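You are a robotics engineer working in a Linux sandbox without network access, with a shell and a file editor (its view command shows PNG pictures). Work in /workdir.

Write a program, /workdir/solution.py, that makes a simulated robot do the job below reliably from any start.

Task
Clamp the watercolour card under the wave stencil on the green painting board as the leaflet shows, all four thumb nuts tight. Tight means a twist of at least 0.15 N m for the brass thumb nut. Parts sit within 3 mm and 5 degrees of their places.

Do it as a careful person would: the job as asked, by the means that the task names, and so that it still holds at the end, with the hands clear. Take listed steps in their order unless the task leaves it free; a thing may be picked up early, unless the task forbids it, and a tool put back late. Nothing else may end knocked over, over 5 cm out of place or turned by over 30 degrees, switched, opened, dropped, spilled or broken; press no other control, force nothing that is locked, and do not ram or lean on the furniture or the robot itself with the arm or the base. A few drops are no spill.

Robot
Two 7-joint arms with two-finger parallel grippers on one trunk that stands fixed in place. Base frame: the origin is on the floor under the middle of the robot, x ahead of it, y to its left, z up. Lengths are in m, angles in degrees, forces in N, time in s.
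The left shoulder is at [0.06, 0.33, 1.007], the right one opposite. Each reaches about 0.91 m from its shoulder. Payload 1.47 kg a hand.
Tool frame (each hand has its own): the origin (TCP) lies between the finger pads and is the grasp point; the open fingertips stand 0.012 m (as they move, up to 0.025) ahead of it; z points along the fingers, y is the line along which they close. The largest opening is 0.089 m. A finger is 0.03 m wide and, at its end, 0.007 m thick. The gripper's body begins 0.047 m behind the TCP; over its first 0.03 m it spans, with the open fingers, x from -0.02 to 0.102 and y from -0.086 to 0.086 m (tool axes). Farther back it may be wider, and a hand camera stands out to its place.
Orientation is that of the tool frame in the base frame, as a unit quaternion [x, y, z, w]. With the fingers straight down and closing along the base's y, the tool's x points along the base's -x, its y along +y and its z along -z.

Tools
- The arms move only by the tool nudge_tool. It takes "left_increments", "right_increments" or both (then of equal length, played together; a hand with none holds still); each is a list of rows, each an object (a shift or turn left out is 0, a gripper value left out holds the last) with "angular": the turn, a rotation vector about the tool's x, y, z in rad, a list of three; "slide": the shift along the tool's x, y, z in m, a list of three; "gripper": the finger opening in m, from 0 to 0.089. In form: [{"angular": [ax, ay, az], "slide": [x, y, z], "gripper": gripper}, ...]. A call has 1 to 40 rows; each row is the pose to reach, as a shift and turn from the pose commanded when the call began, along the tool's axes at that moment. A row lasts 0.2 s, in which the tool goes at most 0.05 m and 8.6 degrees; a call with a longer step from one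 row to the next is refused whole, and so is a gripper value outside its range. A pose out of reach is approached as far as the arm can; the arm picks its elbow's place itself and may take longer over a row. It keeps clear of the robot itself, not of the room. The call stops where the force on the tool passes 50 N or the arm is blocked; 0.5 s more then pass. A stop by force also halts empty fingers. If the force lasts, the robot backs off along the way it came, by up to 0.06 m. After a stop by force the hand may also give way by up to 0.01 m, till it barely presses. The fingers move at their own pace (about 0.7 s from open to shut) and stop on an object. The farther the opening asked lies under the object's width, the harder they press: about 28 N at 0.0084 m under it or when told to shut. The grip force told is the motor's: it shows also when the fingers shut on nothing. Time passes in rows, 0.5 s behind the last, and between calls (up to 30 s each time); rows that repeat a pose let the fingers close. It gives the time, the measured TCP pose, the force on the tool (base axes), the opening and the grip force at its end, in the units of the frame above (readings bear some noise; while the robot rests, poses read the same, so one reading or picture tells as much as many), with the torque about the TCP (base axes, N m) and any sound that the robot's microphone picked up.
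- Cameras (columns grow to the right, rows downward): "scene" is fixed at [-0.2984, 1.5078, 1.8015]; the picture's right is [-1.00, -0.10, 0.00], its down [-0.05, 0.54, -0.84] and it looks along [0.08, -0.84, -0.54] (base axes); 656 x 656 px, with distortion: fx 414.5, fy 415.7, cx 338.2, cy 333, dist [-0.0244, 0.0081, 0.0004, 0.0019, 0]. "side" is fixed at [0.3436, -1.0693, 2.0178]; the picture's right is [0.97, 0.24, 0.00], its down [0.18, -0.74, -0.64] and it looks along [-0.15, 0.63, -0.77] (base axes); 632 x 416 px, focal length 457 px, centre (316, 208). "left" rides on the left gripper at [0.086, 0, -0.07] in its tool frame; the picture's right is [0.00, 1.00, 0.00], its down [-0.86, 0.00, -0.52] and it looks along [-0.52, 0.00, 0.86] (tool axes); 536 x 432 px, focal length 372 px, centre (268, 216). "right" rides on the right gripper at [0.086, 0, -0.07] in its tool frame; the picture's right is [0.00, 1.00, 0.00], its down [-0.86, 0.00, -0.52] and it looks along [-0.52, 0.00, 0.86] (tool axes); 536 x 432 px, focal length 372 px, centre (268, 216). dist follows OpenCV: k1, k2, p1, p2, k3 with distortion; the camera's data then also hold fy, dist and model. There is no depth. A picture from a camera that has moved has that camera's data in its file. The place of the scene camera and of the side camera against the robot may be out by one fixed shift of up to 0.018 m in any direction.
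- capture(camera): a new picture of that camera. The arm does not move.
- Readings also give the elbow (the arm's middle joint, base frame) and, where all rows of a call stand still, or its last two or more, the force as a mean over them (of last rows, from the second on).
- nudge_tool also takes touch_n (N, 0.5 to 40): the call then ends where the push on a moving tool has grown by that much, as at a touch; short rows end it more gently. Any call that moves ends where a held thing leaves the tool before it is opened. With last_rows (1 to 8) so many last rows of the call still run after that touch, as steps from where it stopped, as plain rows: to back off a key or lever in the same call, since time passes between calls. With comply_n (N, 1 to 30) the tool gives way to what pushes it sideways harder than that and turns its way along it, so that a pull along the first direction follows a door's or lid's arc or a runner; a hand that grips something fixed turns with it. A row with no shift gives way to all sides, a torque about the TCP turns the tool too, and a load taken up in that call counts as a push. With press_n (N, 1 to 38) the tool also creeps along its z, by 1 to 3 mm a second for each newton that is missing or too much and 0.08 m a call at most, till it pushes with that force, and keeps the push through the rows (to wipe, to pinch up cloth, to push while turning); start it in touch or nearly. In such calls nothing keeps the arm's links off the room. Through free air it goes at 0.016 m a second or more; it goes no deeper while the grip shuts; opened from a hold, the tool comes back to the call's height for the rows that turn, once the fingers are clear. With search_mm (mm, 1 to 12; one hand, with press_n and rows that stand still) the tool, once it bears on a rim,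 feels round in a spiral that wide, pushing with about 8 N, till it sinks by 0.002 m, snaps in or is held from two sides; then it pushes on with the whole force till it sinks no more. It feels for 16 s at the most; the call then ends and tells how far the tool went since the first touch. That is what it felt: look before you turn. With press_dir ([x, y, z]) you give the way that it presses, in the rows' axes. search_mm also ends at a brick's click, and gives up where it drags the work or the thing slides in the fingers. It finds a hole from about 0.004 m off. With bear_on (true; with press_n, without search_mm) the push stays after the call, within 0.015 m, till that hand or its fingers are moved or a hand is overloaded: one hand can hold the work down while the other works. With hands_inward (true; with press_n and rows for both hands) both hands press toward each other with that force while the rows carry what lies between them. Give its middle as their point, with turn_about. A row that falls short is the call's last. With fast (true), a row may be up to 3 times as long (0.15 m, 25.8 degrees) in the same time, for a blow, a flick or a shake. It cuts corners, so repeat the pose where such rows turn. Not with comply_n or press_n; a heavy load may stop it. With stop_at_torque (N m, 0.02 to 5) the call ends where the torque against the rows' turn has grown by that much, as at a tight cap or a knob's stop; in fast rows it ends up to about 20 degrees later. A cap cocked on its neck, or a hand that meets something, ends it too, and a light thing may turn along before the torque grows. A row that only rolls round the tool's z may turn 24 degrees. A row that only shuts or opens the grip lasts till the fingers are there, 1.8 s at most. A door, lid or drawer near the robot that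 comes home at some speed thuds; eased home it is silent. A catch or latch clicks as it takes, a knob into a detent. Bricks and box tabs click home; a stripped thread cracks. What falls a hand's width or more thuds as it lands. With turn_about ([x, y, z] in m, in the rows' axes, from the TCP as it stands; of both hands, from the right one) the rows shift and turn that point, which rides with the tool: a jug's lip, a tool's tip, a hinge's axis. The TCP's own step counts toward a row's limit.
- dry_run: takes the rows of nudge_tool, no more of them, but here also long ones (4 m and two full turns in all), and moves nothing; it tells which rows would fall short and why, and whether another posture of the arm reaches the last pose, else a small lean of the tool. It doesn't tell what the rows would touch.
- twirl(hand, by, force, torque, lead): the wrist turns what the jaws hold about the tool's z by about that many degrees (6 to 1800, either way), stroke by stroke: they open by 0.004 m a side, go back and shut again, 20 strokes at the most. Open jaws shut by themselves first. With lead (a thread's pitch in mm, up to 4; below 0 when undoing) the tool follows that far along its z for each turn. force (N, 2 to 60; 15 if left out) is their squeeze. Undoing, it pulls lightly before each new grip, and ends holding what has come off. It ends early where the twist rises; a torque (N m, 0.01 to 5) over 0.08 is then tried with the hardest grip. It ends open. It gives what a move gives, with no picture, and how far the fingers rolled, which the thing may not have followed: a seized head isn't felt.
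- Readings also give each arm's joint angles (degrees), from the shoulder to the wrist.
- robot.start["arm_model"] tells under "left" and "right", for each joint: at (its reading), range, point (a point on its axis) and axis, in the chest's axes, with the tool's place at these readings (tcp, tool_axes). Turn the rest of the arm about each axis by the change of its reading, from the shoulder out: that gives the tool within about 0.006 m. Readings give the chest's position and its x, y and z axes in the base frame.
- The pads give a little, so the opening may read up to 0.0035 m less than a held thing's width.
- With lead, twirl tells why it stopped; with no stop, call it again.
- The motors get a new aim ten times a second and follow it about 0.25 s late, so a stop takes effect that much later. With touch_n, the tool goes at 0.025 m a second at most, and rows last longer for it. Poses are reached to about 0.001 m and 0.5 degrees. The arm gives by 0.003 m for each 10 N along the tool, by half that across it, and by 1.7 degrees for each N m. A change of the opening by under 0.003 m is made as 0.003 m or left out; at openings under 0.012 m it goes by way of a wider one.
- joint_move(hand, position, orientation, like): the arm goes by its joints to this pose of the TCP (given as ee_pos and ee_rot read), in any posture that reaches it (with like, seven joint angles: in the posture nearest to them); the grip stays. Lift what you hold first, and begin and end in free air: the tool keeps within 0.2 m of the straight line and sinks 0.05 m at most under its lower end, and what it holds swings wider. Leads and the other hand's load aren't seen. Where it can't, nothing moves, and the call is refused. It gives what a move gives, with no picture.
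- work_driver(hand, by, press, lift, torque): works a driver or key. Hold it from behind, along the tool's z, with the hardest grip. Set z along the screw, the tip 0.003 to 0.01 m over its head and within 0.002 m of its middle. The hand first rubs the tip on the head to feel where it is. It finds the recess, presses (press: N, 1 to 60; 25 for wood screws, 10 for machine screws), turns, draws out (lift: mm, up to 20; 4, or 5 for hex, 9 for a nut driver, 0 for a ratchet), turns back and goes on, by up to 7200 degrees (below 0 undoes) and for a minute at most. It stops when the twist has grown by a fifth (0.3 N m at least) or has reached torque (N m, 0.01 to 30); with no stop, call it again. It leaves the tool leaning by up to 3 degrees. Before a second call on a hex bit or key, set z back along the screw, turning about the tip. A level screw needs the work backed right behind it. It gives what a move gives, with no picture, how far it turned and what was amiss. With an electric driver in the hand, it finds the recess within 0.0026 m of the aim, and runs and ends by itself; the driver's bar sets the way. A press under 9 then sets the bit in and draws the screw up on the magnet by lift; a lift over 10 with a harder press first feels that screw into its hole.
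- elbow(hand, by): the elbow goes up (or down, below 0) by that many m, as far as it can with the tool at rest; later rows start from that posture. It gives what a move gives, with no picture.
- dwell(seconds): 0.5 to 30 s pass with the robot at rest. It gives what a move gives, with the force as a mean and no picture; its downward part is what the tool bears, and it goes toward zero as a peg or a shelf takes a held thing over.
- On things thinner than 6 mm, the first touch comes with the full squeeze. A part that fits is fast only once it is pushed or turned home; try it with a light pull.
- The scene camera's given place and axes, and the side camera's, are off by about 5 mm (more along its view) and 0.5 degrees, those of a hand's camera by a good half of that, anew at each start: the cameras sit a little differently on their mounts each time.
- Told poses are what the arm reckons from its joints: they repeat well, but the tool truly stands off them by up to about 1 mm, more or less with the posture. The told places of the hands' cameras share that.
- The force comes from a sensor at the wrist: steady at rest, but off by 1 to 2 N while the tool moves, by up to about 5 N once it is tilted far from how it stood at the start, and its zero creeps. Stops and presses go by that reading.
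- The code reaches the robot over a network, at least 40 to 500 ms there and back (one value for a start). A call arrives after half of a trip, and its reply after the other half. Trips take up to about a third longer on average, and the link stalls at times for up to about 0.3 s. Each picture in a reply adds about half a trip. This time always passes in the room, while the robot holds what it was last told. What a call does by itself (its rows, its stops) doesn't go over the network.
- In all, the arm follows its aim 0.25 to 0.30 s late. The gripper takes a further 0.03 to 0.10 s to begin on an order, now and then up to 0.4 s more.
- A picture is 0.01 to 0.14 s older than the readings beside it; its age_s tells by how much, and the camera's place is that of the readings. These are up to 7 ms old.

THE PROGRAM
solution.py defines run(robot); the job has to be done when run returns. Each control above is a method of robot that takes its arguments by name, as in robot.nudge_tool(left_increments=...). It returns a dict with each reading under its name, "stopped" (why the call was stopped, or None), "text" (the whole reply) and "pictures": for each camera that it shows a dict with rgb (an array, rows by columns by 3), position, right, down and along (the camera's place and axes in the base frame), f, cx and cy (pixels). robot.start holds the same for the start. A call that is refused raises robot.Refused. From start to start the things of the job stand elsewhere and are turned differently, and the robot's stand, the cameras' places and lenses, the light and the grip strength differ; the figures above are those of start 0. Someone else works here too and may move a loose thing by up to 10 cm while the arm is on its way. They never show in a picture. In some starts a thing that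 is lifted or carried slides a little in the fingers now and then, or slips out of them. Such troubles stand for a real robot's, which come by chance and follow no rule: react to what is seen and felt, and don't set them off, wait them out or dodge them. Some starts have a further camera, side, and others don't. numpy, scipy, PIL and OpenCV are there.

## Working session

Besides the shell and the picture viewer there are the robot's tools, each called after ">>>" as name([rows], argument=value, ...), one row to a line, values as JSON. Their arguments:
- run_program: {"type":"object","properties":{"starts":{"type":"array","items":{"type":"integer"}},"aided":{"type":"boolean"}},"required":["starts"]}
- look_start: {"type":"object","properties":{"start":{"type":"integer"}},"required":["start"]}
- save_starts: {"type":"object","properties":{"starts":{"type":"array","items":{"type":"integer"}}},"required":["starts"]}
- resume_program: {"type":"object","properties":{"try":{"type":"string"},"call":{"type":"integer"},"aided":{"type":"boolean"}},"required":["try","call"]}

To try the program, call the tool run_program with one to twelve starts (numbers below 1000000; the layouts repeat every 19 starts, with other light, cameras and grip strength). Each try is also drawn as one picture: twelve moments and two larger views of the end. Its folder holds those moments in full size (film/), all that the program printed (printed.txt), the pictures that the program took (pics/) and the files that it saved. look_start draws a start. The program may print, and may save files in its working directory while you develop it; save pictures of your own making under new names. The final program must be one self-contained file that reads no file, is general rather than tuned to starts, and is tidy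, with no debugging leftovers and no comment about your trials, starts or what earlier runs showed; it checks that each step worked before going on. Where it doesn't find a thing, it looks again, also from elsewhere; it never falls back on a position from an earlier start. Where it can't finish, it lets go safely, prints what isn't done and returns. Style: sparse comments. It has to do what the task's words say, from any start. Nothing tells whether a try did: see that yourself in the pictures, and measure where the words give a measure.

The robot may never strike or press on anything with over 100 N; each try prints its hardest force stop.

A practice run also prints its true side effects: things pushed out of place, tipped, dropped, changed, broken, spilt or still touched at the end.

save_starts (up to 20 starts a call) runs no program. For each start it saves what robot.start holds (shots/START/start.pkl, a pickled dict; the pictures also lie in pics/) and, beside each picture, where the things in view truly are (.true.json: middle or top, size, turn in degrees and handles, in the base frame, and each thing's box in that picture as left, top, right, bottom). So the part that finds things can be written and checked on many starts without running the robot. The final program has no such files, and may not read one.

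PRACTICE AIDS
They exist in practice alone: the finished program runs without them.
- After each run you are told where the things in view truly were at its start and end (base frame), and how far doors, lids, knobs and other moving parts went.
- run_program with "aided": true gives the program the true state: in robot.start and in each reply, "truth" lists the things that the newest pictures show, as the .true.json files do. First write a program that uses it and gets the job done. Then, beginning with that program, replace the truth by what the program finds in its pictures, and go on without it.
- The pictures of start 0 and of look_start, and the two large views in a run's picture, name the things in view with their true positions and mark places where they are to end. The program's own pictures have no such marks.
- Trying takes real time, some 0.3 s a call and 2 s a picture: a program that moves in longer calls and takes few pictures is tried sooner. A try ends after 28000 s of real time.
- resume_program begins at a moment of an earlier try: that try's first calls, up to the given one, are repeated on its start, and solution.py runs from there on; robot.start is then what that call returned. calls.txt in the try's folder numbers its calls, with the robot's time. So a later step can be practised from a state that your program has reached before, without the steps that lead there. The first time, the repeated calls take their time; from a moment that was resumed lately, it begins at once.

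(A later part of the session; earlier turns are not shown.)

```bash
cd /workdir && cat src/scene.py && cat src/dev.py && cat tools/sm tools/lg tools/resume tools/sh.py
```

```text
TABLE = 0.74
WORK_AREA = ((0.33, -0.65), (1.0, 0.6))
LEAST_SCORE = {NUT: 0.27, BAR: 0.36, STENCIL: 0.4, CARD: 0.4}


def best(things):
    return max(things, key=lambda thing: thing.score, default=None)


def around(point, reach):
    return point[:2] - reach, point[:2] + reach


class Scene:
    """What stands where; fitted parts are kept in the board's frame."""

    def __init__(self):
        self.board = None
        self.fixtures, self.loose, self.fitted = {}, [], []

    def on_board(self, part):
        return part.moved(self.board.p, self.board.R)

    def things(self):
        board = [self.board, *map(self.on_board, self.fitted)] if self.board else []
        return [*self.fixtures.values(), *self.loose, *board]

    def clearance(self, points, skip=None):
        """The least distance to anything, for each set of points."""
        gap = points[..., 2] - TABLE
        for thing in self.things():
            if thing is not skip:
                gap = np.minimum(gap, thing.distance(points))
        return gap.min(-1)

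    def support(self, points):
        """The height of the flat top under each point."""
        height = np.full(len(points), TABLE)
        for base in self.things():
            if base.shape in (PLATE, REST, BOARD, STENCIL) or (base.shape is BAR and base not in self.loose):
                for centre, half, rounded in base.shape.solids:
                    over = (np.abs(base.local(points) - centre)[:, :2] < half[:2]).all(1) & (not rounded)
                    height[over] = height[over].clip(base.p[2] + centre[2] + half[2])
        return height

    def lies_level(self, thing):
        """Whether the thing's middle is borne by the highest top under it."""
        core = thing.middle + 0.002 * np.array([X, -X, Y, -Y])
        return self.support(core).min() >= self.support(thing.outline).max() - 0.001

    def settle(self, guess, views):
        """The way of lying that fits the pictures best."""
        shape = guess.shape
        level = Thing(shape, at_height(guess.p, self.support(guess.p[None])[0]), guess.R)
        if shape is STENCIL:
            return refine(refine(level, views, (0.003, 0.003, 0.003, 0, 0, 2)), views,
                          (0.001, 0.001, 0.002, 1, 1, 0.5), (1.5, 1.0))
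        level = refine(level, views, (0.003, 0.003, 0, 0, 0, 2 * (shape is BAR)))
        return (self.settle_bar if shape is BAR else self.settle_nut)(level, views)

    def settle_bar(self, level, views):
        raised = Thing(BAR, at_height(level.p, self.support(level.outline).min() + 0.005), level.R)
        way = level
        if not self.lies_level(level):
            way = refine(raised, views, (0.002, 0.002, 0.003, 3, 6, 1.5), prior=0.005)
        if way.score < 0.6:
            rolled = [raised.turned(turn(level.R[:, 1], roll)) for roll in (-33, 33, 90)]
            way = best([way] + [refine(bar, views, (0.003, 0.002, 0.002, 2, 6, 1.5), prior=0.004) for bar in rolled])
        if 0.01 < way.tilt < 8 and self.lies_level(way):
            flat = Thing(BAR, at_height(way.p, self.support(way.p[None])[0]), turn(UP, way.yaw))
            flat = refine(flat, views, (0.001, 0.001, 0, 0, 0, 0.5), (1.5, 1.0))
            way = flat if flat.score > way.score - 0.04 else way
        return way

    def settle_nut(self, level, views):
        views, borne = seen_in(level, views), self.lies_level(level)
        if not views or brass_cover(level.world(NUT_BODY)[None], views) < 0.25 or (borne and level.score > 0.62):
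            return level
        ways = list(tumbled_nuts(level.middle, set(self.support(level.middle + circle(0.016, 12))), views))
        if borne:
            ways = [level] + [way for way in ways if way.tilt > 20]
        way = max(ways, key=lambda way: likelihood(way, views) + 0.03 * (way is level))
        if borne and way.tilt > 168:
            way = refine(Thing(NUT, at_height(way.middle, level.p[2] + NUT.size[2]), turn(X, 180)), views,
                         (0.001, 0.001, 0, 0, 0, 0), (1.5, 1.0))
        return way

    def find(self, shape, views, area, count, heights=(0.004,)):
        """Up to count things of this shape that are not yet fitted, the clearest first."""
        leaflet, found = self.fixtures.get(LEAFLET), []
        kept = [self.on_board(part) for part in self.fitted if part.shape is shape]
        guesses = [guess for h in heights for guess in proposals(shape, views, TABLE + h, area, 2 * count + 4)]
        if shape is NUT:
            guesses += [guess for h in heights for guess in brass_spots(views, TABLE + h, area, 12)]
        for guess in guesses:
            known = kept + [thing for thing in found if thing.score > 0.62] if shape is NUT else []
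            if leaflet and leaflet.distance(guess.p) < 0:
                continue
            if all(np.linalg.norm((thing.middle - guess.p)[:2]) > 0.012 for thing in known):
                thing = self.settle(guess, views)
                if thing.score > LEAST_SCORE[shape] and colour_share(thing, views) > 0.3:
                    if shape is not NUT or passes_for_nut(thing, views):
                        found.append(thing)
        taken = len(kept)
        for thing in sorted(found, key=lambda thing: -thing.score):
            if all(other.distance(thing.middle) > 0.006 for other in kept):
                thing.views = seen_in(thing, views)
                kept.append(thing)
        return kept[taken:taken + count]

    def find_card(self, views, area):
        """Find the card wherever it lies, level or propped on something."""
        self.fixtures.pop(CARD, None)
        fits = []
        for guess in [g for height in (0.002, 0.025) for g in proposals(CARD, views, TABLE + height, area, 3)]:
            ways = [guess] + [guess.turned(turn(axis, 20)) for axis in circle(1, 6)]
            ways = [refine(way, views, (0.006, 0.006, 0.006, 6, 6, 3), (4.0, 2.5)) for way in ways]
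            fits.append(refine(best(ways), views, (0.002, 0.002, 0.002, 2, 2, 1), (1.5, 1.0)))
        fit = best(fit for fit in fits if colour_share(fit, views) > 0.8 and self.clearance(fit.outline) > -0.005)
        if fit and fit.score > LEAST_SCORE[CARD]:
            self.fixtures[CARD] = fit
        return CARD in self.fixtures

    def find_board(self, views, calibrate=False):
        guesses = [refine(g, views, (0.003, 0.003, 0, 0, 0, 2)) for g in proposals(BOARD, views, TABLE, WORK_AREA, 4)]
        guesses.sort(key=lambda guess: -guess.score)
        fits = []
        for guess, quarter in product(([self.board] if self.board else []) + guesses, (0, 90)):
            yaw = guess.yaw + quarter
            if self.board:
                yaw = self.board.yaw + wrap(yaw - self.board.yaw, 180)
            fits.append(fit_board(Thing(BOARD, guess.p, turn(UP, yaw)), views, (10, 5, 3, 2), calibrate))
            if fits[-1].score > 0.7:
                break
        found = bool(fits) and best(fits).score > 0.55
        if found:
            self.board = best(fits)
        return found

    def find_fixtures(self, views):
        for foot in proposals(LEAFLET_FOOT, views, TABLE, ((self.board.p[0], -0.6), (1.1, 0.6)), 1):
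            if foot.score > 0.2:
                self.fixtures[LEAFLET] = Thing(LEAFLET, foot.p, foot.R @ turn(X, LEAFLET_SLOPE))
        spread = (0.002, 0.002, 0, 0, 0, 1.5)
        rests = []
        for guess in proposals(REST, views, TABLE, WORK_AREA, 3):
            guess = refine(guess, views, spread, (1.5,))
            for rest in (guess, guess.turned(turn(UP, 180))):
                card = Thing(STANDING_CARD, rest.world(SLOT), rest.R)
                card = refine(card, views, (0.003, 0.002, 0, 2, 0, 0.7), prior=0.01)
                bare = fraction(wood, rest.world(patch((-0.07, 0, 0.07), (0.06, 0.068), 0.008)), views)
                rests.append((card.score * rest.score * bare, rest, card))
        self.fixtures.pop(STANDING_CARD, None)
        if rests:
            _, rest, card = max(rests, key=lambda entry: entry[0])
            if card.score > 0.28 and not self.fitted:
                self.fixtures.update({REST: rest, STANDING_CARD: card})
        plates = [refine(g, views, spread, (1.5,)) for g in proposals(PLATE, views, TABLE, WORK_AREA, 4)]
        plate = best(p for p in plates if REST not in self.fixtures or self.fixtures[REST].distance(p.p) > 0.05)
        if plate and plate.score > 0.45:
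            self.fixtures[PLATE] = plate


import builtins as _b, time as _t, pickle as _pk, traceback as _tb, functools as _ft
_log=open('log.txt','w')
def log(*a): _b.print(*a,file=_log,flush=True)
np.set_printoptions(suppress=True,linewidth=220,precision=4)
_SN={id(v):k for k,v in list(globals().items()) if isinstance(v,Shape)}
def _r(x):
    if isinstance(x,Thing): return f"<{_SN[id(x.shape)]} {(x.p*1e3).round(1)} y{x.yaw:.1f} t{x.tilt:.1f} s{x.score:.2f}>"
    if isinstance(x,Arm): return x.hand
    if isinstance(x,Grasp): return f"G({x.arm.hand} {(x.p*1e3).round(1)} {_r(x.R)} o{x.opening:.3f} c{x.cost:.1f})"
    if isinstance(x,np.ndarray): return f"R(y{bearing(-x[:,0]):.0f} t{np.degrees(np.arccos(min(1,-x[2,2]))):.0f})" if x.ndim==2 else str((x*1e3).round(1))
    if isinstance(x,(tuple,list)): return '('+' '.join(map(_r,x))+')'
    if isinstance(x,(View,Scene,Job)): return ''
    if isinstance(x,float): return f'{x:.4g}'
    return str(x)[:60]
_now=[0]; _depth=[0]; _calls=[0]; _shots=[]; _T={}
def _wrap(owner,name,after=None):
    f=getattr(owner,name) if owner else globals()[name]
    @_ft.wraps(f)
    def g(*a,**k):
        if owner is Job and not after: log(f"{_now[0]:.0f}#{_calls[0]}"+' '*_depth[0],'>',name,_r(a[1:]))
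        _depth[0]+=1
        try: r=f(*a,**k)
        except Exception as e:
            log(f"{_now[0]:.0f}#{_calls[0]}"+' '*_depth[0],'!',name,type(e).__name__,str(e)[:200],'line',_tb.extract_tb(e.__traceback__)[-1].lineno); raise
        finally: _depth[0]-=1
        if after:
            s=after(r,*a,**k)
            if s is not None: log(f"{_now[0]:.0f}#{_calls[0]}"+' '*_depth[0],'=',name,s)
        return r
    setattr(owner,name,g) if owner else globals().__setitem__(name,g)
def _st(s): return f"{s.hand} {(s.p*1e3).round(1)} {_r(s.R)} F{np.round(s.reply[s.hand+'_contact_force'],1)} w{s.width*1e3:.1f} J3 {s.q[2]:.0f} J7 {s.q[6]:.0f} {(s.reply['stopped'] or '')[:70]} {s.reply.get('sound','') or ''}"
for n in 'calibrate survey topple scoop_card drag draw_clear screw_down take_card draw_rest_nearer lay_card fit_part pick_up set_down lower_over_studs start_thread tighten finish'.split():
    if hasattr(Job,n): _wrap(Job,n)
_wrap(Job,'take_stock',lambda r,s,*a:'\n      '.join(map(_r,s.scene.things())))
_wrap(Job,'refit_board',lambda r,s,*a:_r(s.scene.board))
_wrap(Job,'refit_part',lambda r,s,p,v:_r(p)+f' {rating(p,[v]):.2f}')
_wrap(Job,'refit_held',lambda r,s,a,v:_r(a.held)+' pitch %.1f'%np.degrees(np.arcsin(a.held.R[0,2])))
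_wrap(Job,'note_hold',lambda r,s,a,p:f"{r} {_r(a.held)} w{a.width*1e3:.1f}")
_wrap(Job,'see_card',lambda r,*a:_r(r))
_wrap(Job,'check_seated',lambda r,*a:_r(r))
_wrap(Job,'line_up',lambda r,s,a,seat:_r(r)+' '+_st(a))
_wrap(None,'plan_scoop',lambda r,*a:_r(r))
_wrap(None,'plan_drag',lambda r,*a:_r(r) if r is None or r.any() else None)
_wrap(Arm,'rows',lambda r,s,rows,**k:f"{list(k)} {_st(s)}" if k or r or s.reply.get('sound') else None)
_wrap(Arm,'swing',lambda r,s,*a:_st(s))
_wrap(Arm,'follow',lambda r,s,q:_st(s)+str((s.q-q).round()) if r or abs(s.q[2])>55 else None)
_look=Job.look
def _keep(s,arm):
    held=arm.held; v=_look(s,arm); _shots.append(dict(call=_calls[0],hand=arm.hand,p=arm.p,R=arm.R,width=arm.width,mount=arm.mount,grey=arm.grey,
        held=held and (_SN[id(held.shape)],held.p,held.R),pic=s.robot.pic)); return v
Job.look=_keep
class _Robot:
    def __init__(s,r): s.r=r; s.start=r.start; s.Refused=r.Refused
    def __getattr__(s,n):
        f=getattr(s.r,n)
        def g(**k):
            _calls[0]+=1
            if n=='twirl' and _QUICK: return dict(s.last,stopped='torque asked')
            try: r=f(**k)
            except s.Refused as e: log('REFUSED',n,str(e)[:300]); raise
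            if n=='capture': s.pic=r['pictures'][k['camera']]
            else: s.last=r
            _now[0]=r.get('time_s',_now[0])
            if n=='twirl': log('   twirl',k,{q:r.get(q) for q in('fingers rolled','strokes','stopped','sound')},r[k['hand']+'_ee_pos'],r[k['hand']+'_moment'])
            for t in r.get('truth',[]):
                if 'card' in t['name'] and _EXP and n!='capture': log('      card',_calls[0],_now[0],t['centre'],t['yaw'],t.get('tilt'),'tcp',r['left_ee_pos'],r['left_gripper_width'],r['left_finger_force'],'dist %.1f'%(1e3*np.linalg.norm(np.subtract(t['centre'],r['left_ee_pos']))))
                if 'tilt' not in t: continue
                key=(t['name'],tuple(t['centre']),t['tilt'])
                if key not in _T:
                    _T[key]=1
                    if _now[0]>150: log('      truth',t['name'][:14],t['centre'],t['yaw'],t['tilt'])
            return r
        return g
_states={}; _STATE=None; _EXP=None
def _pt(t): return t and (_SN[id(t.shape)],t.p,t.R,t.score)
def _ut(t): return t and Thing(globals()[t[0]],*t[1:])
def _save(j):
    sc=j.scene; st=j.robot.r.start
    _states[_calls[0]]=dict(model=j.model,board=_pt(sc.board),fix=[_pt(t) for t in sc.fixtures.values()],loose=[_pt(t) for t in sc.loose],fitted=[SEATS.index(t) for t in sc.fitted],
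        arms=[(a.mount,a.grey,_pt(a.held)) for a in j.arms],card=j.card_laid,surveys=j.surveys)
_init=Job.__init__
def _init2(j,robot):
    if _STATE: robot.start=dict(robot.dwell(seconds=0.5),**_STATE['model'])
    j.model={k:robot.start[k] for k in('arm_model','chest position')}
    _init(j,robot)
    if _STATE:
        S=_STATE; sc=j.scene; sc.board=_ut(S['board']); sc.fixtures={t.shape:t for t in map(_ut,S['fix'])}; sc.loose=list(map(_ut,S['loose'])); sc.fitted=[SEATS[i] for i in S['fitted']]
        for a,(m,g,h) in zip(j.arms,S['arms']): a.mount,a.grey,a.held=m,g,_ut(h)
        j.card_laid,j.surveys=S['card'],S['surveys']; j.calibrate=lambda:None
    if _EXP: j.work=lambda:_EXP(j)
Job.__init__=_init2
def _saving(name):
    f=getattr(Job,name)
    def g(j,*a,**k): _save(j); return f(j,*a,**k)
    g.__name__=name; setattr(Job,name,g)
for n in('fit_card','lay_card','see_card','fit_part','line_up','survey','screw_down'): _saving(n)
_run=run
def run(robot):
    t=_t.process_time()
    try: _run(_Robot(robot))
    except Exception: log(_tb.format_exc()); _b.print('CRASH',_tb.format_exc()[-120:])
    log('end',_now[0],'cpu',_t.process_time()-t); _pk.dump(_shots,open('shots.pkl','wb')); _pk.dump(_states,open('states.pkl','wb'))
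#!/bin/bash
# sm run_number : one block per start with the notable events
cd /workdir/runs
for d in ${1}_start*; do echo "== $d $(tail -1 $d/log.txt | cut -c1-30) $(grep -h 'Stopped\|CRASH' $d/printed.txt | cut -c1-110)"
grep -h "left the tool\|thud\| ! \|> survey\|set_down (\|REFUSED\|> drag (\|= swing\|search_mm\|draw_rest\|plan_drag\|note_hold False" $d/log.txt | sed 's/  */ /g; s/^\([0-9]*\)#[0-9]* [=>] \(survey\|set_down\|drag\|draw_rest\|plan_drag\|raise_elbow\|swing\|note_hold\).*/\1:\2/; s/^\([0-9]*\)#[0-9]* ! \([a-z_]*\) .*/\1:!\2/; s/^\([0-9]*\)#.*left the tool.*/\1:SLIP/; s/^\([0-9]*\)#.*search_mm.*/\1:search/; s/^\([0-9]*\)#.*= follow.*\(\[[^[]*\]\)$/\1:follow\2/; s/REFUSED.*/REF/' | head -${2:-30} | tr '\n' ' '; echo; done
#!/bin/bash
# lg run_dir [from_time] [to_time] [width] : compact log
awk -v t=${2:-0} -v u=${3:-99999} '{ if (match($0,/^[0-9]+#/)) now=substr($0,1,RLENGTH-1)+0; if (now>=t && now<=u) print }' /workdir/runs/$1/log.txt | grep -v "${SKIP:-truth\|= follow.*\]$\|raise_elbow\|= plan_grasp\|^  *card}" | sed "s/stopped in row \([0-9]*\) ([a-z]* hand): /r\1 /; s/the force on the tool changed.*/TOUCH/; s/  */ /g; s/{'hand': '\([a-z]*\)', 'by': 1800, /\1 /; s/np.float64//; s/'fingers rolled': //; s/'strokes': //; s/'stopped': //; s/, 'sound': None//; s/the twist at the wrist rose to the torque asked for/TQ/; s/\([0-9]\.[0-9][0-9][0-9][0-9]\)[0-9]*/\1/g; s/'//g" | cut -c1-${4:-150}
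#!/usr/bin/env python3
# resume run call : append the saved state to solution.py
import sys,pickle,base64
S=pickle.load(open(f'/workdir/runs/{sys.argv[1]}/states.pkl','rb'))
if len(sys.argv)<3: print(list(S)); sys.exit()
open('/workdir/solution.py','a').write("import base64\n_STATE=_pk.loads(base64.b64decode(%r))\n"%base64.b64encode(pickle.dumps(S[int(sys.argv[2])])))
import sys,pickle; sys.path.insert(0,'/workdir/tools')
from off import *
def shots(run):
    arms={h:FA(h) for h in('left','right')}; out={}
    S=pickle.load(open(f'/workdir/runs/{run}/shots.pkl','rb'))
    for s in S:
        a=arms[s['hand']]; a.mount=s['mount']; a.grey=s['grey'] if s['grey'] is not None else a.grey
    for s in S:
        v=View(arms[s['hand']],s['pic'],s['p'],s['R'],s['width']); v.held=s['held'] and Thing(globals()[s['held'][0]],*s['held'][1:]); v.call=s['call']; out[s['call']]=v
    return out
def T(shape,p,yaw=0): return Thing(shape,np.array(p)/1e3,turn(UP,yaw))
def r(x): return f"<{(x.p*1e3).round(1)} y{x.yaw:.1f} t{x.tilt:.1f} s{x.score:.2f}>" if x else 'None'
def crop(v,things,p,half=70,sc=3):
    u=v.project(np.array(p)).round().astype(int); im=draw(v,things,sc); im=cv2.copyMakeBorder(im,*[half*sc]*4,cv2.BORDER_CONSTANT)
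    u=np.clip(u,0,[535,431])*sc; return im[u[1]:u[1]+2*half*sc,u[0]:u[0]+2*half*sc]
class FR: pass
def state(run,call):
    S=pickle.load(open(f'/workdir/runs/{run}/states.pkl','rb')); S=S[max(k for k in S if k<=call)]
    n=int(run.split('start')[1])%19; rb=FR(); rb.start=dict(pickle.load(open(f'/workdir/shots/{n}/start.pkl','rb')),**S['model']); j=Job(rb); sc=j.scene
    U=lambda t:t and Thing(globals()[t[0]],*t[1:])
    sc.board=U(S['board']); sc.fixtures={t.shape:t for t in map(U,S['fix'])}; sc.loose=list(map(U,S['loose'])); sc.fitted=[SEATS[i] for i in S['fitted']]
    for a,(m,g,h) in zip(j.arms,S['arms']): a.mount,a.grey,a.held=m,g,U(h)
    return j
```

```bash
cd /workdir && tools/sm 032 20 | tail -4; tools/resume 032_start119; SKIP="= follow.*\]$\|raise_elbow" tools/lg 032_start119 0 99999 170 | awk '/fit_part <BAR/{c++} c>=1' | head -90
```

```text
== 032_start118 end 1344.8 cpu 48.119847348 
438:search 
== 032_start119 end 1699.4 cpu 135.48602273699 
236:plan_drag 299:!refit_part 299:!pick_up 299:!fit_part 299:survey 429:note_hold 450:note_hold 463:note_hold 484:note_hold 486:!pick_up 486:!fit_part 486:survey 580:note_hold 600:note_hold 613:note_hold 634:note_hold 636:drag 659:!pick_up 659:!fit_part 659:survey 
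[70, 79, 90, 102, 114, 142, 157, 194, 207, 219, 258, 295, 345, 383, 395, 408, 418, 440, 450, 471, 481, 501, 523, 535, 558, 568, 578, 592]
277#147 = refit_part <BAR [ 607.7 -211.1 744.4] y70.7 t9.8 s0.65> 0.73
287#149 = rows [touch_n] right [ 607.7 -205.4 777.8] R(y-19 t9) F[ 0. -0.5 0.2] w35.6 J3 13 J7 -131 r15 TOUCH
299#157 ! refit_part Lost line 1305
299#157 ! pick_up Lost line 1305
299#157 ! fit_part Lost line 1305
299#157 > survey ()
347#194 = take_stock <LEAFLET [890.6 -72. 740. ] y-105.0 t63.0 s0.00>
 <REST [670. 172. 740.] y-92.4 t0.0 s0.49>
 <PLATE [ 650.4 -315.5 740. ] y90.0 t0.0 s0.76>
 <BAR [ 536.8 -339.3 740. ] y5.7 t0.0 s0.67>
 <BAR [ 552.9 -164.4 740. ] y80.8 t0.0 s0.60>
 <NUT [ 588.8 -430.3 740. ] y0.0 t0.0 s0.72>
 <NUT [ 655. -431.6 740. ] y0.0 t0.0 s0.68>
 <NUT [ 741.6 -247.5 748. ] y0.0 t0.0 s0.67>
 <NUT [ 635.8 -292.3 748. ] y0.0 t0.0 s0.66>
 <BOARD [634.6 -40. 740. ] y82.0 t0.0 s0.80>
 <STENCIL [634.6 -40. 758. ] y82.0 t0.0 s0.00>
347#194 > fit_part (<BAR [-68. 0. 20.] y0.0 t0.0 s0.00>)
347#194 > pick_up (<BAR [ 552.9 -164.4 740. ] y80.8 t0.0 s0.60> <BAR [-68. 0. 20.] y0.0 t0.0 s0.00>)
378#202 = refit_part <BAR [ 552.9 -164.8 740. ] y80.6 t0.0 s0.78> 0.78
389#204 = rows [touch_n] right [ 552.7 -165. 766.8] R(y170 t0) F[ 0.6 -0.3 -0.4] w35.6 J3 -1 J7 27 
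390#205 = note_hold True <BAR [-0.5 0. 28.2] y-90.0 t179.8 s0.78> w17.9
392#207 = refit_held <BAR [-0.4 0.6 28.3] y-90.0 t179.9 s0.68> pitch 0.1
395#210 = refit_held <BAR [ 0. 0.8 28.3] y-90.1 t179.9 s0.62> pitch 0.1
395#210 = refit_board <BOARD [634. -41. 740.] y82.0 t0.0 s0.57>
397#212 = line_up ([ 624.6 -107.5 788.3] R(y172 t0)) right [ 624.7 -107. 809.1] R(y172 t0) F[ 0.4 -0.4 -1.2] w17.9 J3 0 J7 29 
397#212 > lower_over_studs (right <BAR [-68. 0. 20.] y0.0 t0.0 s0.00> [ 624.6 -107.5 788.3] R(y172 t0))
403#213 = rows [touch_n] right [ 625.1 -107.1 788.2] R(y172 t0) F[ 0.1 -0.1 0. ] w17.9 J3 -0 J7 30 r24 TOUCH
412#219 = refit_board <BOARD [634.4 -40.8 740. ] y82.0 t0.0 s0.83>
412#219 = check_seated <BAR [ 624.5 -107.1 760.8] y81.8 t0.0 s0.66>
412#219 > fit_part (<BAR [68. 0. 20.] y0.0 t0.0 s0.00>)
412#219 > pick_up (<BAR [ 536.8 -339.3 740. ] y5.7 t0.0 s0.67> None)
419#224 = refit_part <BAR [ 537. -339.2 740. ] y5.6 t0.0 s0.81> 0.81
428#226 = rows [touch_n] right [ 533.4 -340.1 773.3] R(y-84 t8) F[ 0.1 -0.3 0. ] w36.0 J3 13 J7 -92 
429#227 = note_hold False None w0.0
442#235 = refit_part <BAR [ 545.1 -339.7 740.8] y-177.3 t1.1 s0.78> 0.78
449#237 = rows [touch_n] right [ 540.1 -339.9 773.5] R(y92 t9) F[ 0.4 -0.4 0.1] w36.0 J3 -1 J7 86 
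450#238 = note_hold False None w0.0
455#243 = refit_part <BAR [ 548. -340.5 741.2] y-178.8 t1.3 s0.79> 0.79
462#245 = rows [touch_n] right [ 543.4 -340.3 774.6] R(y91 t9) F[ 0.3 -0.3 0. ] w36.0 J3 -2 J7 87 
463#246 = note_hold False None w0.0
476#253 = refit_part <BAR [ 545.6 -339.3 741.1] y1.4 t0.7 s0.81> 0.81
482#255 = rows [touch_n] right [ 541.3 -338.6 773.6] R(y-89 t9) F[ 0.3 -0.4 0.2] w36.0 J3 14 J7 -86 
484#256 = note_hold False None w0.0
486#258 ! pick_up Lost line 1340
486#258 ! fit_part Lost line 1340
486#258 > survey ()
533#295 = take_stock <LEAFLET [890.5 -72. 740. ] y-105.0 t63.0 s0.00>
 <REST [670. 172. 740.] y-92.4 t0.0 s0.49>
 <PLATE [ 654. -315. 740.] y91.3 t0.0 s0.61>
 <BAR [ 549.4 -339.8 740. ] y1.7 t0.0 s0.71>
 <NUT [ 588.6 -430.5 740. ] y0.0 t0.0 s0.72>
 <NUT [ 655. -431.7 740. ] y0.0 t0.0 s0.71>
 <NUT [ 639. -292.4 748. ] y0.0 t0.0 s0.63>
 <NUT [ 743.9 -245.1 748. ] y0.0 t0.0 s0.61>
 <BOARD [634.5 -40.2 740. ] y82.0 t0.0 s0.78>
 <STENCIL [634.5 -40.2 758. ] y82.0 t0.0 s0.00>
 <BAR [ 625. -107.6 760. ] y82.0 t0.0 s0.00>
533#295 > fit_part (<BAR [68. 0. 20.] y0.0 t0.0 s0.00>)
533#295 > pick_up (<BAR [ 549.4 -339.8 740. ] y1.7 t0.0 s0.71> None)
570#302 = refit_part <BAR [ 549.3 -339.9 740. ] y1.4 t0.0 s0.79> 0.79
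578#304 = rows [touch_n] right [ 545.8 -340.7 773.9] R(y91 t8) F[ 0.5 -0.3 0.1] w36.0 J3 6 J7 90 
580#305 = note_hold False None w0.0
592#312 = refit_part <BAR [ 555.5 -339.3 740.6] y1.4 t1.2 s0.80> 0.80
598#314 = rows [touch_n] right [ 551.5 -339.6 774.6] R(y-88 t9) F[ 0.5 -0.2 0. ] w36.0 J3 22 J7 -79 
600#315 = note_hold False None w0.0
605#320 = refit_part <BAR [ 561.6 -339.3 740.5] y2.2 t1.7 s0.80> 0.80
612#322 = rows [touch_n] right [ 557.2 -339.7 773.7] R(y-88 t10) F[ 0.2 -0.4 -0.3] w36.0 J3 23 J7 -78 
613#323 = note_hold False None w0.0
626#331 = refit_part <BAR [ 565.2 -339.6 740. ] y-177.6 t0.0 s0.77> 0.77
632#333 = rows [touch_n] right [ 557.6 -339.8 771.9] R(y92 t16) F[ 0.5 0. -0.1] w25.6 J3 4 J7 86 
634#334 = note_hold False None w0.0
636#336 > draw_clear (<BAR [ 565.2 -339.6 740. ] y-177.6 t0.0 s0.77>)
636#336 > drag (<BAR [ 565.2 -339.6 740. ] y-177.6 t0.0 s0.77> [-40. 0. 0.] 0 6)
650#342 = rows [touch_n] right [ 565.3 -339.6 774.4] R(y-121 t0) F[ 0.7 0. -0.2] w0.0 J3 25 J7 -47 r11 TOUCH
657#343 = rows [press_n] right [ 528.6 -340.1 774.2] R(y-121 t1) F[ 3.1 -0.6 5.6] w0.0 J3 26 J7 -48 
659#345 ! pick_up Lost line 1340
659#345 ! fit_part Lost line 1340
659#345 > survey ()
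703#383 = take_stock <LEAFLET [886.5 -86. 740. ] y-105.0 t63.0 s0.00>
 <REST [670. 172. 740.] y-92.4 t0.0 s0.49>
 <PLATE [ 677.6 -312.9 740. ] y92.3 t0.0 s0.71>
 <BAR [ 532.8 -339.7 740. ] y1.6 t0.0 s0.67>
 <NUT [ 588.7 -430.4 740. ] y0.0 t0.0 s0.69>
 <NUT [ 655. -431.7 740. ] y0.0 t0.0 s0.69>
 <NUT [ 659.1 -291. 748. ] y0.0 t0.0 s0.66>
 <NUT [ 763.1 -241.9 748. ] y0.0 t0.0 s0.62>
 <BOARD [634.5 -40.1 740. ] y82.0 t0.0 s0.86>
 <STENCIL [634.5 -40.1 758. ] y82.0 t0.0 s0.00>
 <BAR [ 625.1 -107.4 760. ] y82.0 t0.0 s0.00>
```

```bash
cd /workdir && cat src/vision.py
```

```text
class View:
    """One picture of a hand camera, with the fingers masked out."""

    def __init__(self, arm, picture, p, R, width):
        self.arm, self.p, self.R, self.width = arm, p, R, width
        self.rgb = picture["rgb"].astype(np.float32)
        self.f, self.centre = picture["f"], np.array([picture["cx"], picture["cy"]]) - 0.5
        self.told_place = np.array(picture["position"])
        told = np.column_stack([picture["right"], picture["down"], picture["along"]])
        self.told_axes = Rotation.from_matrix(told).as_matrix()
        self.cache = {}
        self.free = np.ones(self.rgb.shape[:2], np.float32)
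        sections = ((0.014, 0.009, fingertip(width) + 0.003), (0.018, 0.022, -0.015), (0.022, 0.05, -0.045))
        for side in (-1, 1):
            corners = [(sx * x, side * (width / 2 + y), z)
                       for x, thick, z in sections for sx in (-1, 1) for y in (-0.001, thick)]
            self.hide(p + corners @ R.T)

    def hide(self, corners):
        hull = cv2.convexHull(self.project(corners).astype(np.int32))
        cv2.fillConvexPoly(self.free, hull, 0)

    def pose(self, mount=None):
        mount = self.arm.mount if mount is None else mount
        return (self.told_place + self.told_axes @ mount[3:],
                self.told_axes @ Rotation.from_rotvec(mount[:3]).as_matrix())

    def project(self, points, mount=None):
        place, axes = self.pose(mount)
        d = (points - place) @ axes
        return d[..., :2] / np.maximum(d[..., 2:], 0.01) * self.f + self.centre

    @staticmethod
    def pick(image, uv):
        uv = np.atleast_3d(uv).astype(np.float32) if uv.ndim == 3 else uv[None].astype(np.float32)
        return cv2.remap(image, uv, None, cv2.INTER_LINEAR)

    def colours(self, points, blur=1.0):
        """Colours at a grid of points, the table's grey being 1, and which of them are in view."""
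        uv = self.project(points)
        image = cv2.GaussianBlur(self.rgb, (0, 0), blur) / self.arm.grey
        return self.pick(image, uv), self.pick(self.free, uv) > 0.99

    def edges(self, blur, distance):
        blur *= 2 if distance < 0.19 else 1.5 if distance < 0.26 else 1
        if blur not in self.cache:
            self.cache[blur] = edge_tensor(self.rgb / self.arm.grey, blur)
        return self.cache[blur]

    def mask(self, colour):
        """Where the picture has this colour, glints filled in."""
        if colour not in self.cache:
            hits = colour(cv2.GaussianBlur(self.rgb, (0, 0), 0.7) / self.arm.grey).astype(np.float32)
            kernel = cv2.getStructuringElement(cv2.MORPH_ELLIPSE, (9, 9))
            self.cache[colour] = cv2.GaussianBlur(cv2.morphologyEx(hits, cv2.MORPH_CLOSE, kernel), (0, 0), 1)
        return self.cache[colour]


def edge_tensor(image, blur):
    """Colour gradient tensor (xx, xy, yy), scaled to about 1 on the crest of any clear edge."""
    smooth = cv2.GaussianBlur(np.sqrt(image + 0.05), (0, 0), blur)
    gx, gy = (cv2.Scharr(smooth, -1, *order) / 32 for order in ((1, 0), (0, 1)))
    tensor = np.dstack([(gx * gx).sum(2), (gx * gy).sum(2), (gy * gy).sum(2)])
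    size = 2 * int(1.5 * blur + 0.5) + 1
    crest = cv2.dilate(tensor[..., 0] + tensor[..., 2], np.ones((size, size), np.uint8))
    crest = cv2.GaussianBlur(crest, (0, 0), blur)
    return tensor / (crest + (0.025 / blur) ** 2)[..., None]


def table_grey(views):
    pixels = np.concatenate([view.rgb[::4, ::4][view.free[::4, ::4] > 0] for view in views]) + 1
    grey = np.median(pixels, 0)
    for _ in range(3):
        c = pixels / grey
        grey = np.median(pixels[(c.max(1) < 1.15 * c.min(1)) & (np.abs(np.log(c.mean(1))) < 0.35)], 0)
    return grey


def green(c):
    return (c[..., 1] > 1.25 * c[..., 0]) & (c[..., 1] > c[..., 2])


def blue(c):
    return (c[..., 2] > 1.25 * c[..., 0]) & (c[..., 2] > 1.1 * c[..., 1])


def wood(c):
    return (c[..., 0] > 1.3 * c[..., 2]) & (c[..., 0] > 1.08 * c[..., 1])


def brass(c):
    return (c[..., 1] > 1.8 * c[..., 2]) & (c[..., 0] > c[..., 1])


def gleaming(c):
    return brass(c) | (c[..., 1] > 1.4)


def neutral(c):
    return c.max(-1) < 1.3 * c.min(-1)


def pale(c):
    return neutral(c) & (c.mean(-1) > 1.1)


class Shape:
    """A thing's edges and solid parts, measured from the middle of its underside."""

    def __init__(self, size, colour, patch, yaws=(0, 180)):
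        self.size, self.colour, self.yaws = np.array(size), colour, yaws
        self.patch = np.array(patch, float)
        self.edge = np.zeros((0, 4, 3))
        self.solids = []

    def line(self, a, b, faces, count):
        """An edge shows where one of its two faces does."""
        a, b = np.array(a, float), np.array(b, float)
        rows = [(a + (b - a) * t, unit(b - a), *faces) for t in (np.arange(count) + 0.5) / count]
        self.edge = np.concatenate([self.edge, rows])
        return self

    def ring(self, centre, radius, face, count, wall=True):
        for out in circle(1, count):
            row = (centre + radius * out, np.cross(UP, out), face * UP, out if wall else face * UP)
            self.edge = np.concatenate([self.edge, [row]])
        return self

    def rim(self, z, face, counts):
        for axis, count in enumerate(counts):
            along, out = np.eye(3)[axis], np.eye(3)[1 - axis]
            for side in (-1, 1):
                middle = side * out * self.size / 2 + z * UP
                half = along * self.size / 2
                self.line(middle - half, middle + half, (face * UP, side * out), count)
        return self

    def holes(self, centres, radius, z, face, count):
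        for centre in centres:
            self.ring(at_height(centre, z), radius, face, count, wall=False)
        return self

    def solid(self, size=None, foot=(0, 0, 0), rounded=False):
        half = np.array(self.size if size is None else size) / 2
        self.solids.append((foot + half * UP, half, rounded))
        return self


def patch(xs, ys, z):
    return [(x, y, z) for x in xs for y in ys]


X, Y = np.eye(3)[:2]
STUDS = np.array(patch((-0.068, 0.068), (-0.052, 0.052), 0))
BAR_HOLES = np.array(patch([0], (-0.052, 0.052), 0))
STUD_TOP = 0.038

BOARD = Shape((0.19, 0.2, 0.018), green, patch((-0.082, 0.082), (-0.07, 0, 0.07), 0.018), (0, 90))
BOARD.rim(0.018, 1, (16, 16)).solid()
for stud in STUDS:
    BOARD.solid((0.006, 0.006, STUD_TOP), stud, True)

PLATE = Shape((0.18, 0.19, 0.008), wood, patch((-0.08, 0, 0.08), (-0.085, 0, 0.085), 0.008))
PLATE.rim(0.008, 1, (16, 16)).rim(0, -1, (4, 4)).solid()

REST = Shape((0.19, 0.22, 0.008), wood, patch((-0.089, 0.089), (-0.09, -0.03, 0.03, 0.09), 0.008))
REST.rim(0.008, 1, (16, 16)).rim(0, -1, (4, 4)).solid()
REST.solid((0.17, 0.032, 0.028), (0, 0.092, 0)).solid((0.105, 0.15, 0.016), (0, -0.028, 0))
SLOT = np.array([0, 0.092, 0.012])

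CARD = Shape((0.108, 0.14, 0.002), neutral, patch((-0.04, 0, 0.04), (-0.05, 0, 0.05), 0.002))
CARD.rim(0.002, 1, (16, 16)).solid()

STANDING_CARD = Shape((0.14, 0.002, 0.108), pale, patch((-0.05, 0, 0.05), [0], 0.108)).solid()
for side in (-1, 1):
    STANDING_CARD.line((-0.07, side * 0.0012, 0.108), (0.07, side * 0.0012, 0.108), (UP, side * Y), 20)
    STANDING_CARD.line((side * 0.07, 0, 0.02), (side * 0.07, 0, 0.108), (Y, -Y), 14)

STENCIL = Shape((0.158, 0.152, 0.002), blue, patch((-0.055, 0.055), (-0.068, -0.03, 0.03, 0.068), 0.002))
STENCIL.rim(0.002, 1, (14, 14)).holes(STUDS, 0.00365, 0.002, 1, 12)
STENCIL.solid().solid((0.016, 0.016, 0.022), rounded=True)

BAR = Shape((0.0178, 0.143, 0.01), neutral, patch([0], np.linspace(-0.04, 0.04, 5), 0.01))
BAR.rim(0.01, 1, (5, 14)).rim(0, -1, (3, 8)).solid()
BAR.holes(BAR_HOLES, 0.0038, 0.01, 1, 12).holes(BAR_HOLES, 0.0038, 0, -1, 12)

NUT = Shape((0.025, 0.025, 0.014), gleaming, circle(0.008, 6) + 0.012 * UP, (0, 1))
NUT.ring(0.014 * UP, 0.0124, 1, 32).ring(0.0053 * UP, 0.0124, -1, 24).holes([UP], 0.0037, 0.014, 1, 16)
NUT.ring(0 * UP, 0.0075, -1, 16, wall=False).holes([UP], 0.0037, 0, -1, 16).solid(rounded=True)
NUT_FACE = Shape(NUT.size, gleaming, []).holes([UP], 0.0068, 0.014, 1, 16).holes([UP], 0.0088, 0.014, 1, 16)
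NUT_BODY = np.vstack([circle(0.0118, 12) + 0.0057 * UP, circle(0.0118, 12) + 0.0136 * UP, circle(0.007, 8)])
NUT_TURNS = np.array([turn(heading(137.5 * i), np.degrees(np.arccos(1 - (i + 0.5) / 60))) for i in range(120)])

LEAFLET_FOOT = Shape((0.42, 0.02, 0), pale, patch(np.linspace(-0.2, 0.2, 15), [0.006], 0), (-135, -45))
LEAFLET_FOOT.line(-0.21 * X, 0.21 * X, (UP, UP), 60)
LEAFLET = Shape((0.42, 0.3, 0), pale, []).solid((0.46, 0.6, 0.15), (0, 0, -0.15))
LEAFLET_SLOPE = 63


class Thing:
    def __init__(self, shape, p, R, score=0.0):
        self.shape, self.p, self.R, self.score = shape, np.array(p, float), R, score
        self.views = []

    @property
    def yaw(self):
        return bearing(self.R[:, 0])

    @property
    def tilt(self):
        return np.degrees(np.arccos(np.clip(self.R[2, 2], -1, 1)))

    @property
    def middle(self):
        return self.world(self.shape.size * UP / 2)

    def world(self, points):
        return self.p + np.asarray(points) @ self.R.T

    @property
    def outline(self):
        return self.world(self.shape.edge[:, 0])

    def local(self, points):
        return (points - self.p) @ self.R

    def moved(self, p, R):
        """This thing, taken as given in a frame that stands at p, R."""
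        return Thing(self.shape, p + R @ self.p, R @ self.R, self.score)

    def seen_from(self, p, R):
        return Thing(self.shape, (self.p - p) @ R, R.T @ self.R, self.score)

    def turned(self, R):
        """This thing, turned about its middle."""
        return Thing(self.shape, self.middle + R @ (self.p - self.middle), R @ self.R, self.score)

    def distance(self, points):
        local, nearest = self.local(points), np.inf
        for centre, half, rounded in self.shape.solids:
            d = np.abs(local - centre)
            if rounded:
                d[..., 0], d[..., 1] = np.hypot(d[..., 0], d[..., 1]), 0
            d -= half
            nearest = np.minimum(nearest, np.linalg.norm(d.clip(0), axis=-1) + d.max(-1).clip(None, 0))
        return nearest


def match(shape, places, turns, views, blur):
    """For many poses at once: the edge support of the visible model points, and their number."""
    points, tangents, face_a, face_b = (shape.edge[:, i] @ turns.transpose(0, 2, 1) for i in range(4))
    points = points + places[:, None]
    support, count = np.zeros(len(places)), np.zeros(len(places))
    for view in views:
        place, axes = view.pose()
        ray = place - points
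        facing = np.maximum((face_a * ray).sum(-1), (face_b * ray).sum(-1)) / np.linalg.norm(ray[0, 0])
        d, t = -ray @ axes, tangents @ axes
        xy = d[..., :2] / np.maximum(d[..., 2:], 0.01)
        tx, ty = np.moveaxis(t[..., :2] - xy * t[..., 2:], -1, 0)
        uv = xy * view.f + view.centre
        xx, xy, yy = np.moveaxis(view.pick(view.edges(blur, d[0, :, 2].mean()), uv), -1, 0)
        across = (xx * ty * ty - 2 * xy * tx * ty + yy * tx * tx) / (tx * tx + ty * ty + 1e-9)
        weight = np.clip(facing / 0.2, 0, 1) * view.pick(view.free, uv)
        support += (weight * across).sum(1)
        count += weight.sum(1)
    return support, count


def seen_in(thing, views):
    uv = [view.project(thing.outline) for view in views]
    return [view for view, at in zip(views, uv) if view.pick(view.free, at).mean() > 0.3]


def rating(thing, views):
    support, count = match(thing.shape, thing.p[None], thing.R[None], views, 1.0)
    return support[0] / (count[0] + 5)


def refine(thing, views, spread, blurs=(2.5, 1.0), prior=0.0):
    """The best pose near a guess; spread holds the doubt in x, y, z (m) and about them (degrees)."""
    views = seen_in(thing, views)
    if not views:
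        return Thing(thing.shape, thing.p, thing.R)
    rng = np.random.default_rng(0)
    scale = np.r_[spread[:3], np.radians(spread[3:])]
    mean, cov = np.zeros(6), np.eye(6)

    def poses(draws):
        turns = thing.R @ Rotation.from_rotvec(draws[:, 3:] * scale[3:]).as_matrix()
        pivot = thing.shape.size * UP / 2
        return thing.middle + draws[:, :3] * scale[:3] @ thing.R.T - turns @ pivot, turns

    for blur in blurs:
        for _ in range(7):
            draws = rng.multivariate_normal(mean, cov, 160)
            draws[0] = mean
            support, count = match(thing.shape, *poses(draws), views, blur)
            merit = (support - 0.35 * count) / len(thing.shape.edge) - prior * (draws**2).sum(1)
            best = draws[np.argsort(-merit)[:20]]
            cov = 0.2 * cov + 0.8 * (best - mean).T @ (best - mean) / len(best) + 1e-6 * np.eye(6)
            mean = best.mean(0)
    places, turns = poses(mean[None])
    fitted = Thing(thing.shape, places[0], turns[0])
    fitted.score = rating(fitted, views)
    return fitted


def brass_cover(points, views):
    """The share of each set of points that is seen on brass."""
    hits, seen = 0, 1e-9
    for view in views:
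        uv = view.project(points)
        free = view.pick(view.free, uv)
        hits, seen = hits + (free * view.pick(view.mask(brass), uv)).sum(1), seen + free.sum(1)
    return hits / seen


def likelihood(nut, views):
    """How well a nut fits the pictures; edges on its blank face would be those of its collar."""
    rays = [view.pose()[0] - nut.middle for view in views]
    close = [view for view, ray in zip(views, rays) if np.linalg.norm(ray) < 0.23 and unit(ray) @ nut.R[:, 2] > 0.55]
    collar = rating(Thing(NUT_FACE, nut.p, nut.R), close)
    return nut.score + brass_cover(nut.world(NUT_BODY)[None], views)[0] - 1 - 1.2 * collar


def tumbled_nuts(middle, floors, views):
    """The best few fits of a nut near a point, with its axis any way and its lowest point on a floor."""
    spots, ways = middle + plan_grid((-0.01, -0.01), (0.011, 0.011), -middle[2], 0.002).reshape(-1, 3), []
    for R, floor in product(NUT_TURNS, floors):
        nut = Thing(NUT, -0.007 * R[:, 2], R)
        places = spots + nut.p + (floor - nut.outline[:, 2].min()) * UP
        cover = brass_cover(places[:, None] + NUT_BODY @ R.T, views)
        places, cover = (values[np.argsort(-cover)[:8]] for values in (places, cover))
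        support, count = match(NUT, places, np.tile(R, (len(places), 1, 1)), views, 1.5)
        merit = cover + support / (count + 5)
        ways.append(Thing(NUT, places[merit.argmax()], R, merit.max()))
    ways.sort(key=lambda way: -way.score)
    for low, high in ((0, 62), (62, 118), (118, 180)):
        for way in [way for way in ways if low <= way.tilt < high][:3]:
            yield refine(way, views, (0.001, 0.001, 0.001, 6, 6, 0), (1.5, 1.0), 0.003)


def samples(points, views):
    return [colours[seen] for colours, seen in (view.colours(points[None]) for view in views)]


def fraction(colour, points, views):
    hits = colour(np.concatenate(samples(points, views)))
    return hits.mean() if len(hits) else 0.0


def colour_share(thing, views):
    return fraction(thing.shape.colour, thing.world(thing.shape.patch), views)


def passes_for_nut(nut, views):
    """Brass is mottled, unlike paint; a faint outline must also hold the only brass about."""
    core = nut.middle + np.vstack([circle(0.002, 8), circle(0.005, 8)])
    shades = [c[brass(c)].sum(1) for c in samples(core, views)]
    mottled = any(len(shade) and shade.max() > 1.35 * shade.min() for shade in shades)
    alone = fraction(brass, core, views) > 0.5 and fraction(brass, nut.middle + circle(0.02, 12), views) < 0.3
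    return mottled and (nut.score > 0.5 or alone)


def plan_grid(low, high, z, cell):
    xs, ys = np.arange(low[0], high[0], cell), np.arange(low[1], high[1], cell)
    return np.dstack([*np.meshgrid(xs, ys), np.full((len(ys), len(xs)), z)])


def proposals(shape, views, z, area, count):
    """Level poses at which the shape's top outline fits the pictures best, laid flat at height z."""
    cell = 0.002
    grid = plan_grid(*area, z + shape.size[2], cell)
    field, tint, cover = np.zeros(grid.shape[:2], complex), np.zeros(grid.shape[:2]), 0.3
    for view in views:
        pixel = np.linalg.norm(view.pose()[0][2] - z) / view.f
        colours, seen = view.colours(grid, max(0.6, 0.4 * cell / pixel))
        seen = cv2.erode(seen.astype(np.uint8), np.ones((5, 5), np.uint8))
        xx, xy, yy = np.moveaxis(edge_tensor(colours, 0.9), -1, 0)
        field += seen * (xx - yy + 2j * xy)
        tint += seen * shape.colour(colours)
        cover = cover + seen
    size = [cv2.getOptimalDFTSize(n + 120) for n in field.shape]
    field, tint = fft.fft2((field / cover).astype(np.complex64), size), fft.rfft2(tint / cover, size)
    top = shape.edge[shape.edge[:, 2, 2] > 0.9]
    yaws = np.arange(*shape.yaws, 2.5)
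    fits = []
    for yaw in yaws:
        edge = top @ turn(UP, yaw).T
        outline, inside = np.zeros(size, np.complex64), np.zeros(size, np.float32)
        spots = tuple(np.round(-edge[:, 0, 1::-1] / cell).astype(int).T)
        np.add.at(outline, spots, -(edge[:, 1, 0] - 1j * edge[:, 1, 1]) ** 2 / len(edge))
        spots = tuple(np.round(-(shape.patch @ turn(UP, yaw).T)[:, 1::-1] / cell).astype(int).T)
        np.add.at(inside, spots, 1 / len(shape.patch))
        fit = fft.ifft2(field * fft.fft2(outline)).real * fft.irfft2(tint * fft.rfft2(inside), size)
        fits.append(fit[:grid.shape[0], :grid.shape[1]].astype(np.float32))
    best, which = np.max(fits, 0), np.argmax(fits, 0)
    return [Thing(shape, at_height(grid[i, j], z), turn(UP, yaws[which[i, j]]), best[i, j])
            for i, j in peaks(best, count, 0.04, 8)]


def brass_spots(views, z, area, count):
    """Places at which all the pictures show brass, however a nut may lie there."""
    grid = plan_grid(*area, z + 0.007, 0.003)
    hits, seen = 0, 0.3
    for view in views:
        uv = view.project(grid)
        free = view.pick(view.free, uv)
        hits, seen = hits + free * view.pick(view.mask(brass), uv), seen + free
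    cover = cv2.GaussianBlur(hits / seen, (0, 0), 2)
    return [Thing(NUT, at_height(grid[i, j], z), np.eye(3)) for i, j in peaks(cover, count, 0.35, 7)]


def peaks(image, count, least, radius):
    for _ in range(count):
        i, j = np.unravel_index(image.argmax(), image.shape)
        if image[i, j] < least:
            break
        yield i, j
        cv2.circle(image, (j, i), radius, 0, -1)


def ruler_points():
    side = [(s * 0.0888, t, 0, 0, 1, 0) for s in (-1, 1) for t in np.arange(-0.092, 0.0921, 0.0015)]
    ends = [(t, s * 0.094, 0, 1, 0, 0) for s in (-1, 1) for t in np.arange(-0.087, 0.0871, 0.0015)]
    return np.array(side + ends).reshape(-1, 2, 3) + [[0, 0, BOARD.size[2]], [0, 0, 0]]


RULER = ruler_points()


def ruler_marks(view, board, mount, reach):
    """Where the board's yellow frame line crosses the normals of its expected image."""
    uv = view.project(board.world(RULER[:, 0]), mount)
    along = unit(view.project(board.world(RULER[:, 0] + 0.001 * RULER[:, 1]), mount) - uv)
    normal = along[:, ::-1] * [-1, 1]
    steps = np.arange(-reach - 4, reach + 4.01, 0.5)
    probes = uv[:, None] + steps[:, None] * normal[:, None]
    red, grn, blu = np.moveaxis(view.pick(view.rgb / view.arm.grey, probes), -1, 0)
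    ridge = -gaussian_filter1d(red - 0.5 * blu, 2.4, axis=1, order=2)
    ridge[(grn < 1.12 * blu) | (grn < 0.9 * red) | (view.pick(view.free, probes) < 0.99)] = -1
    ridge[:, :8] = ridge[:, -8:] = -1
    i, k = np.arange(len(uv)), np.clip(ridge.argmax(1), 1, len(steps) - 2)
    before, peak, after = ridge[i, k - 1], ridge[i, k], ridge[i, k + 1]
    good = (peak > 0.003) & (before > 0) & (after > 0)
    offset = steps[k] + 0.25 * (before - after) / np.where(good, before - 2 * peak + after - 1e-9, -1)
    return i[good], (uv + normal * offset[:, None])[good], normal[good]


def fit_board(board, views, reaches=(8, 4, 2), calibrate=False):
    """The board's place from its frame line; to calibrate, the camera's mount is fitted too."""
    scale = np.array([0.01, 0.01, 3.0, 0.005, 0.005, 0.005, 0.003, 0.003, 0.005])

    def unpack(x):
        placed = Thing(BOARD, board.p + [x[0], x[1], 0], turn(UP, board.yaw + x[2]))
        return placed, x[3:] if calibrate else None

    def misfit(x):
        placed, mount = unpack(x)
        points = placed.world(RULER[:, 0])
        return np.concatenate([((view.project(points[i], mount) - at) * normal).sum(1)
                               for view, (i, at, normal) in zip(views, marks)])

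    def cost(x, soft):
        errors = misfit(x)
        return np.r_[np.sign(errors) * soft * np.sqrt(np.log1p((errors / soft) ** 2)), x / scale[:len(x)]]

    x = np.r_[0, 0, 0, views[0].arm.mount] if calibrate else np.zeros(3)
    for reach in reaches:
        marks = [ruler_marks(view, *unpack(x), reach) for view in views]
        x = least_squares(cost, x, x_scale=scale[:len(x)], args=(max(0.3, reach / 6),), max_nfev=30).x
    placed, mount = unpack(x)
    expected = sum(view.pick(view.free, view.project(placed.world(RULER[:, 0]), mount)).sum() for view in views)
    placed.score = (np.abs(misfit(x)) < 0.8).sum() / (expected + 60)
    placed.mount = mount
    return placed
```

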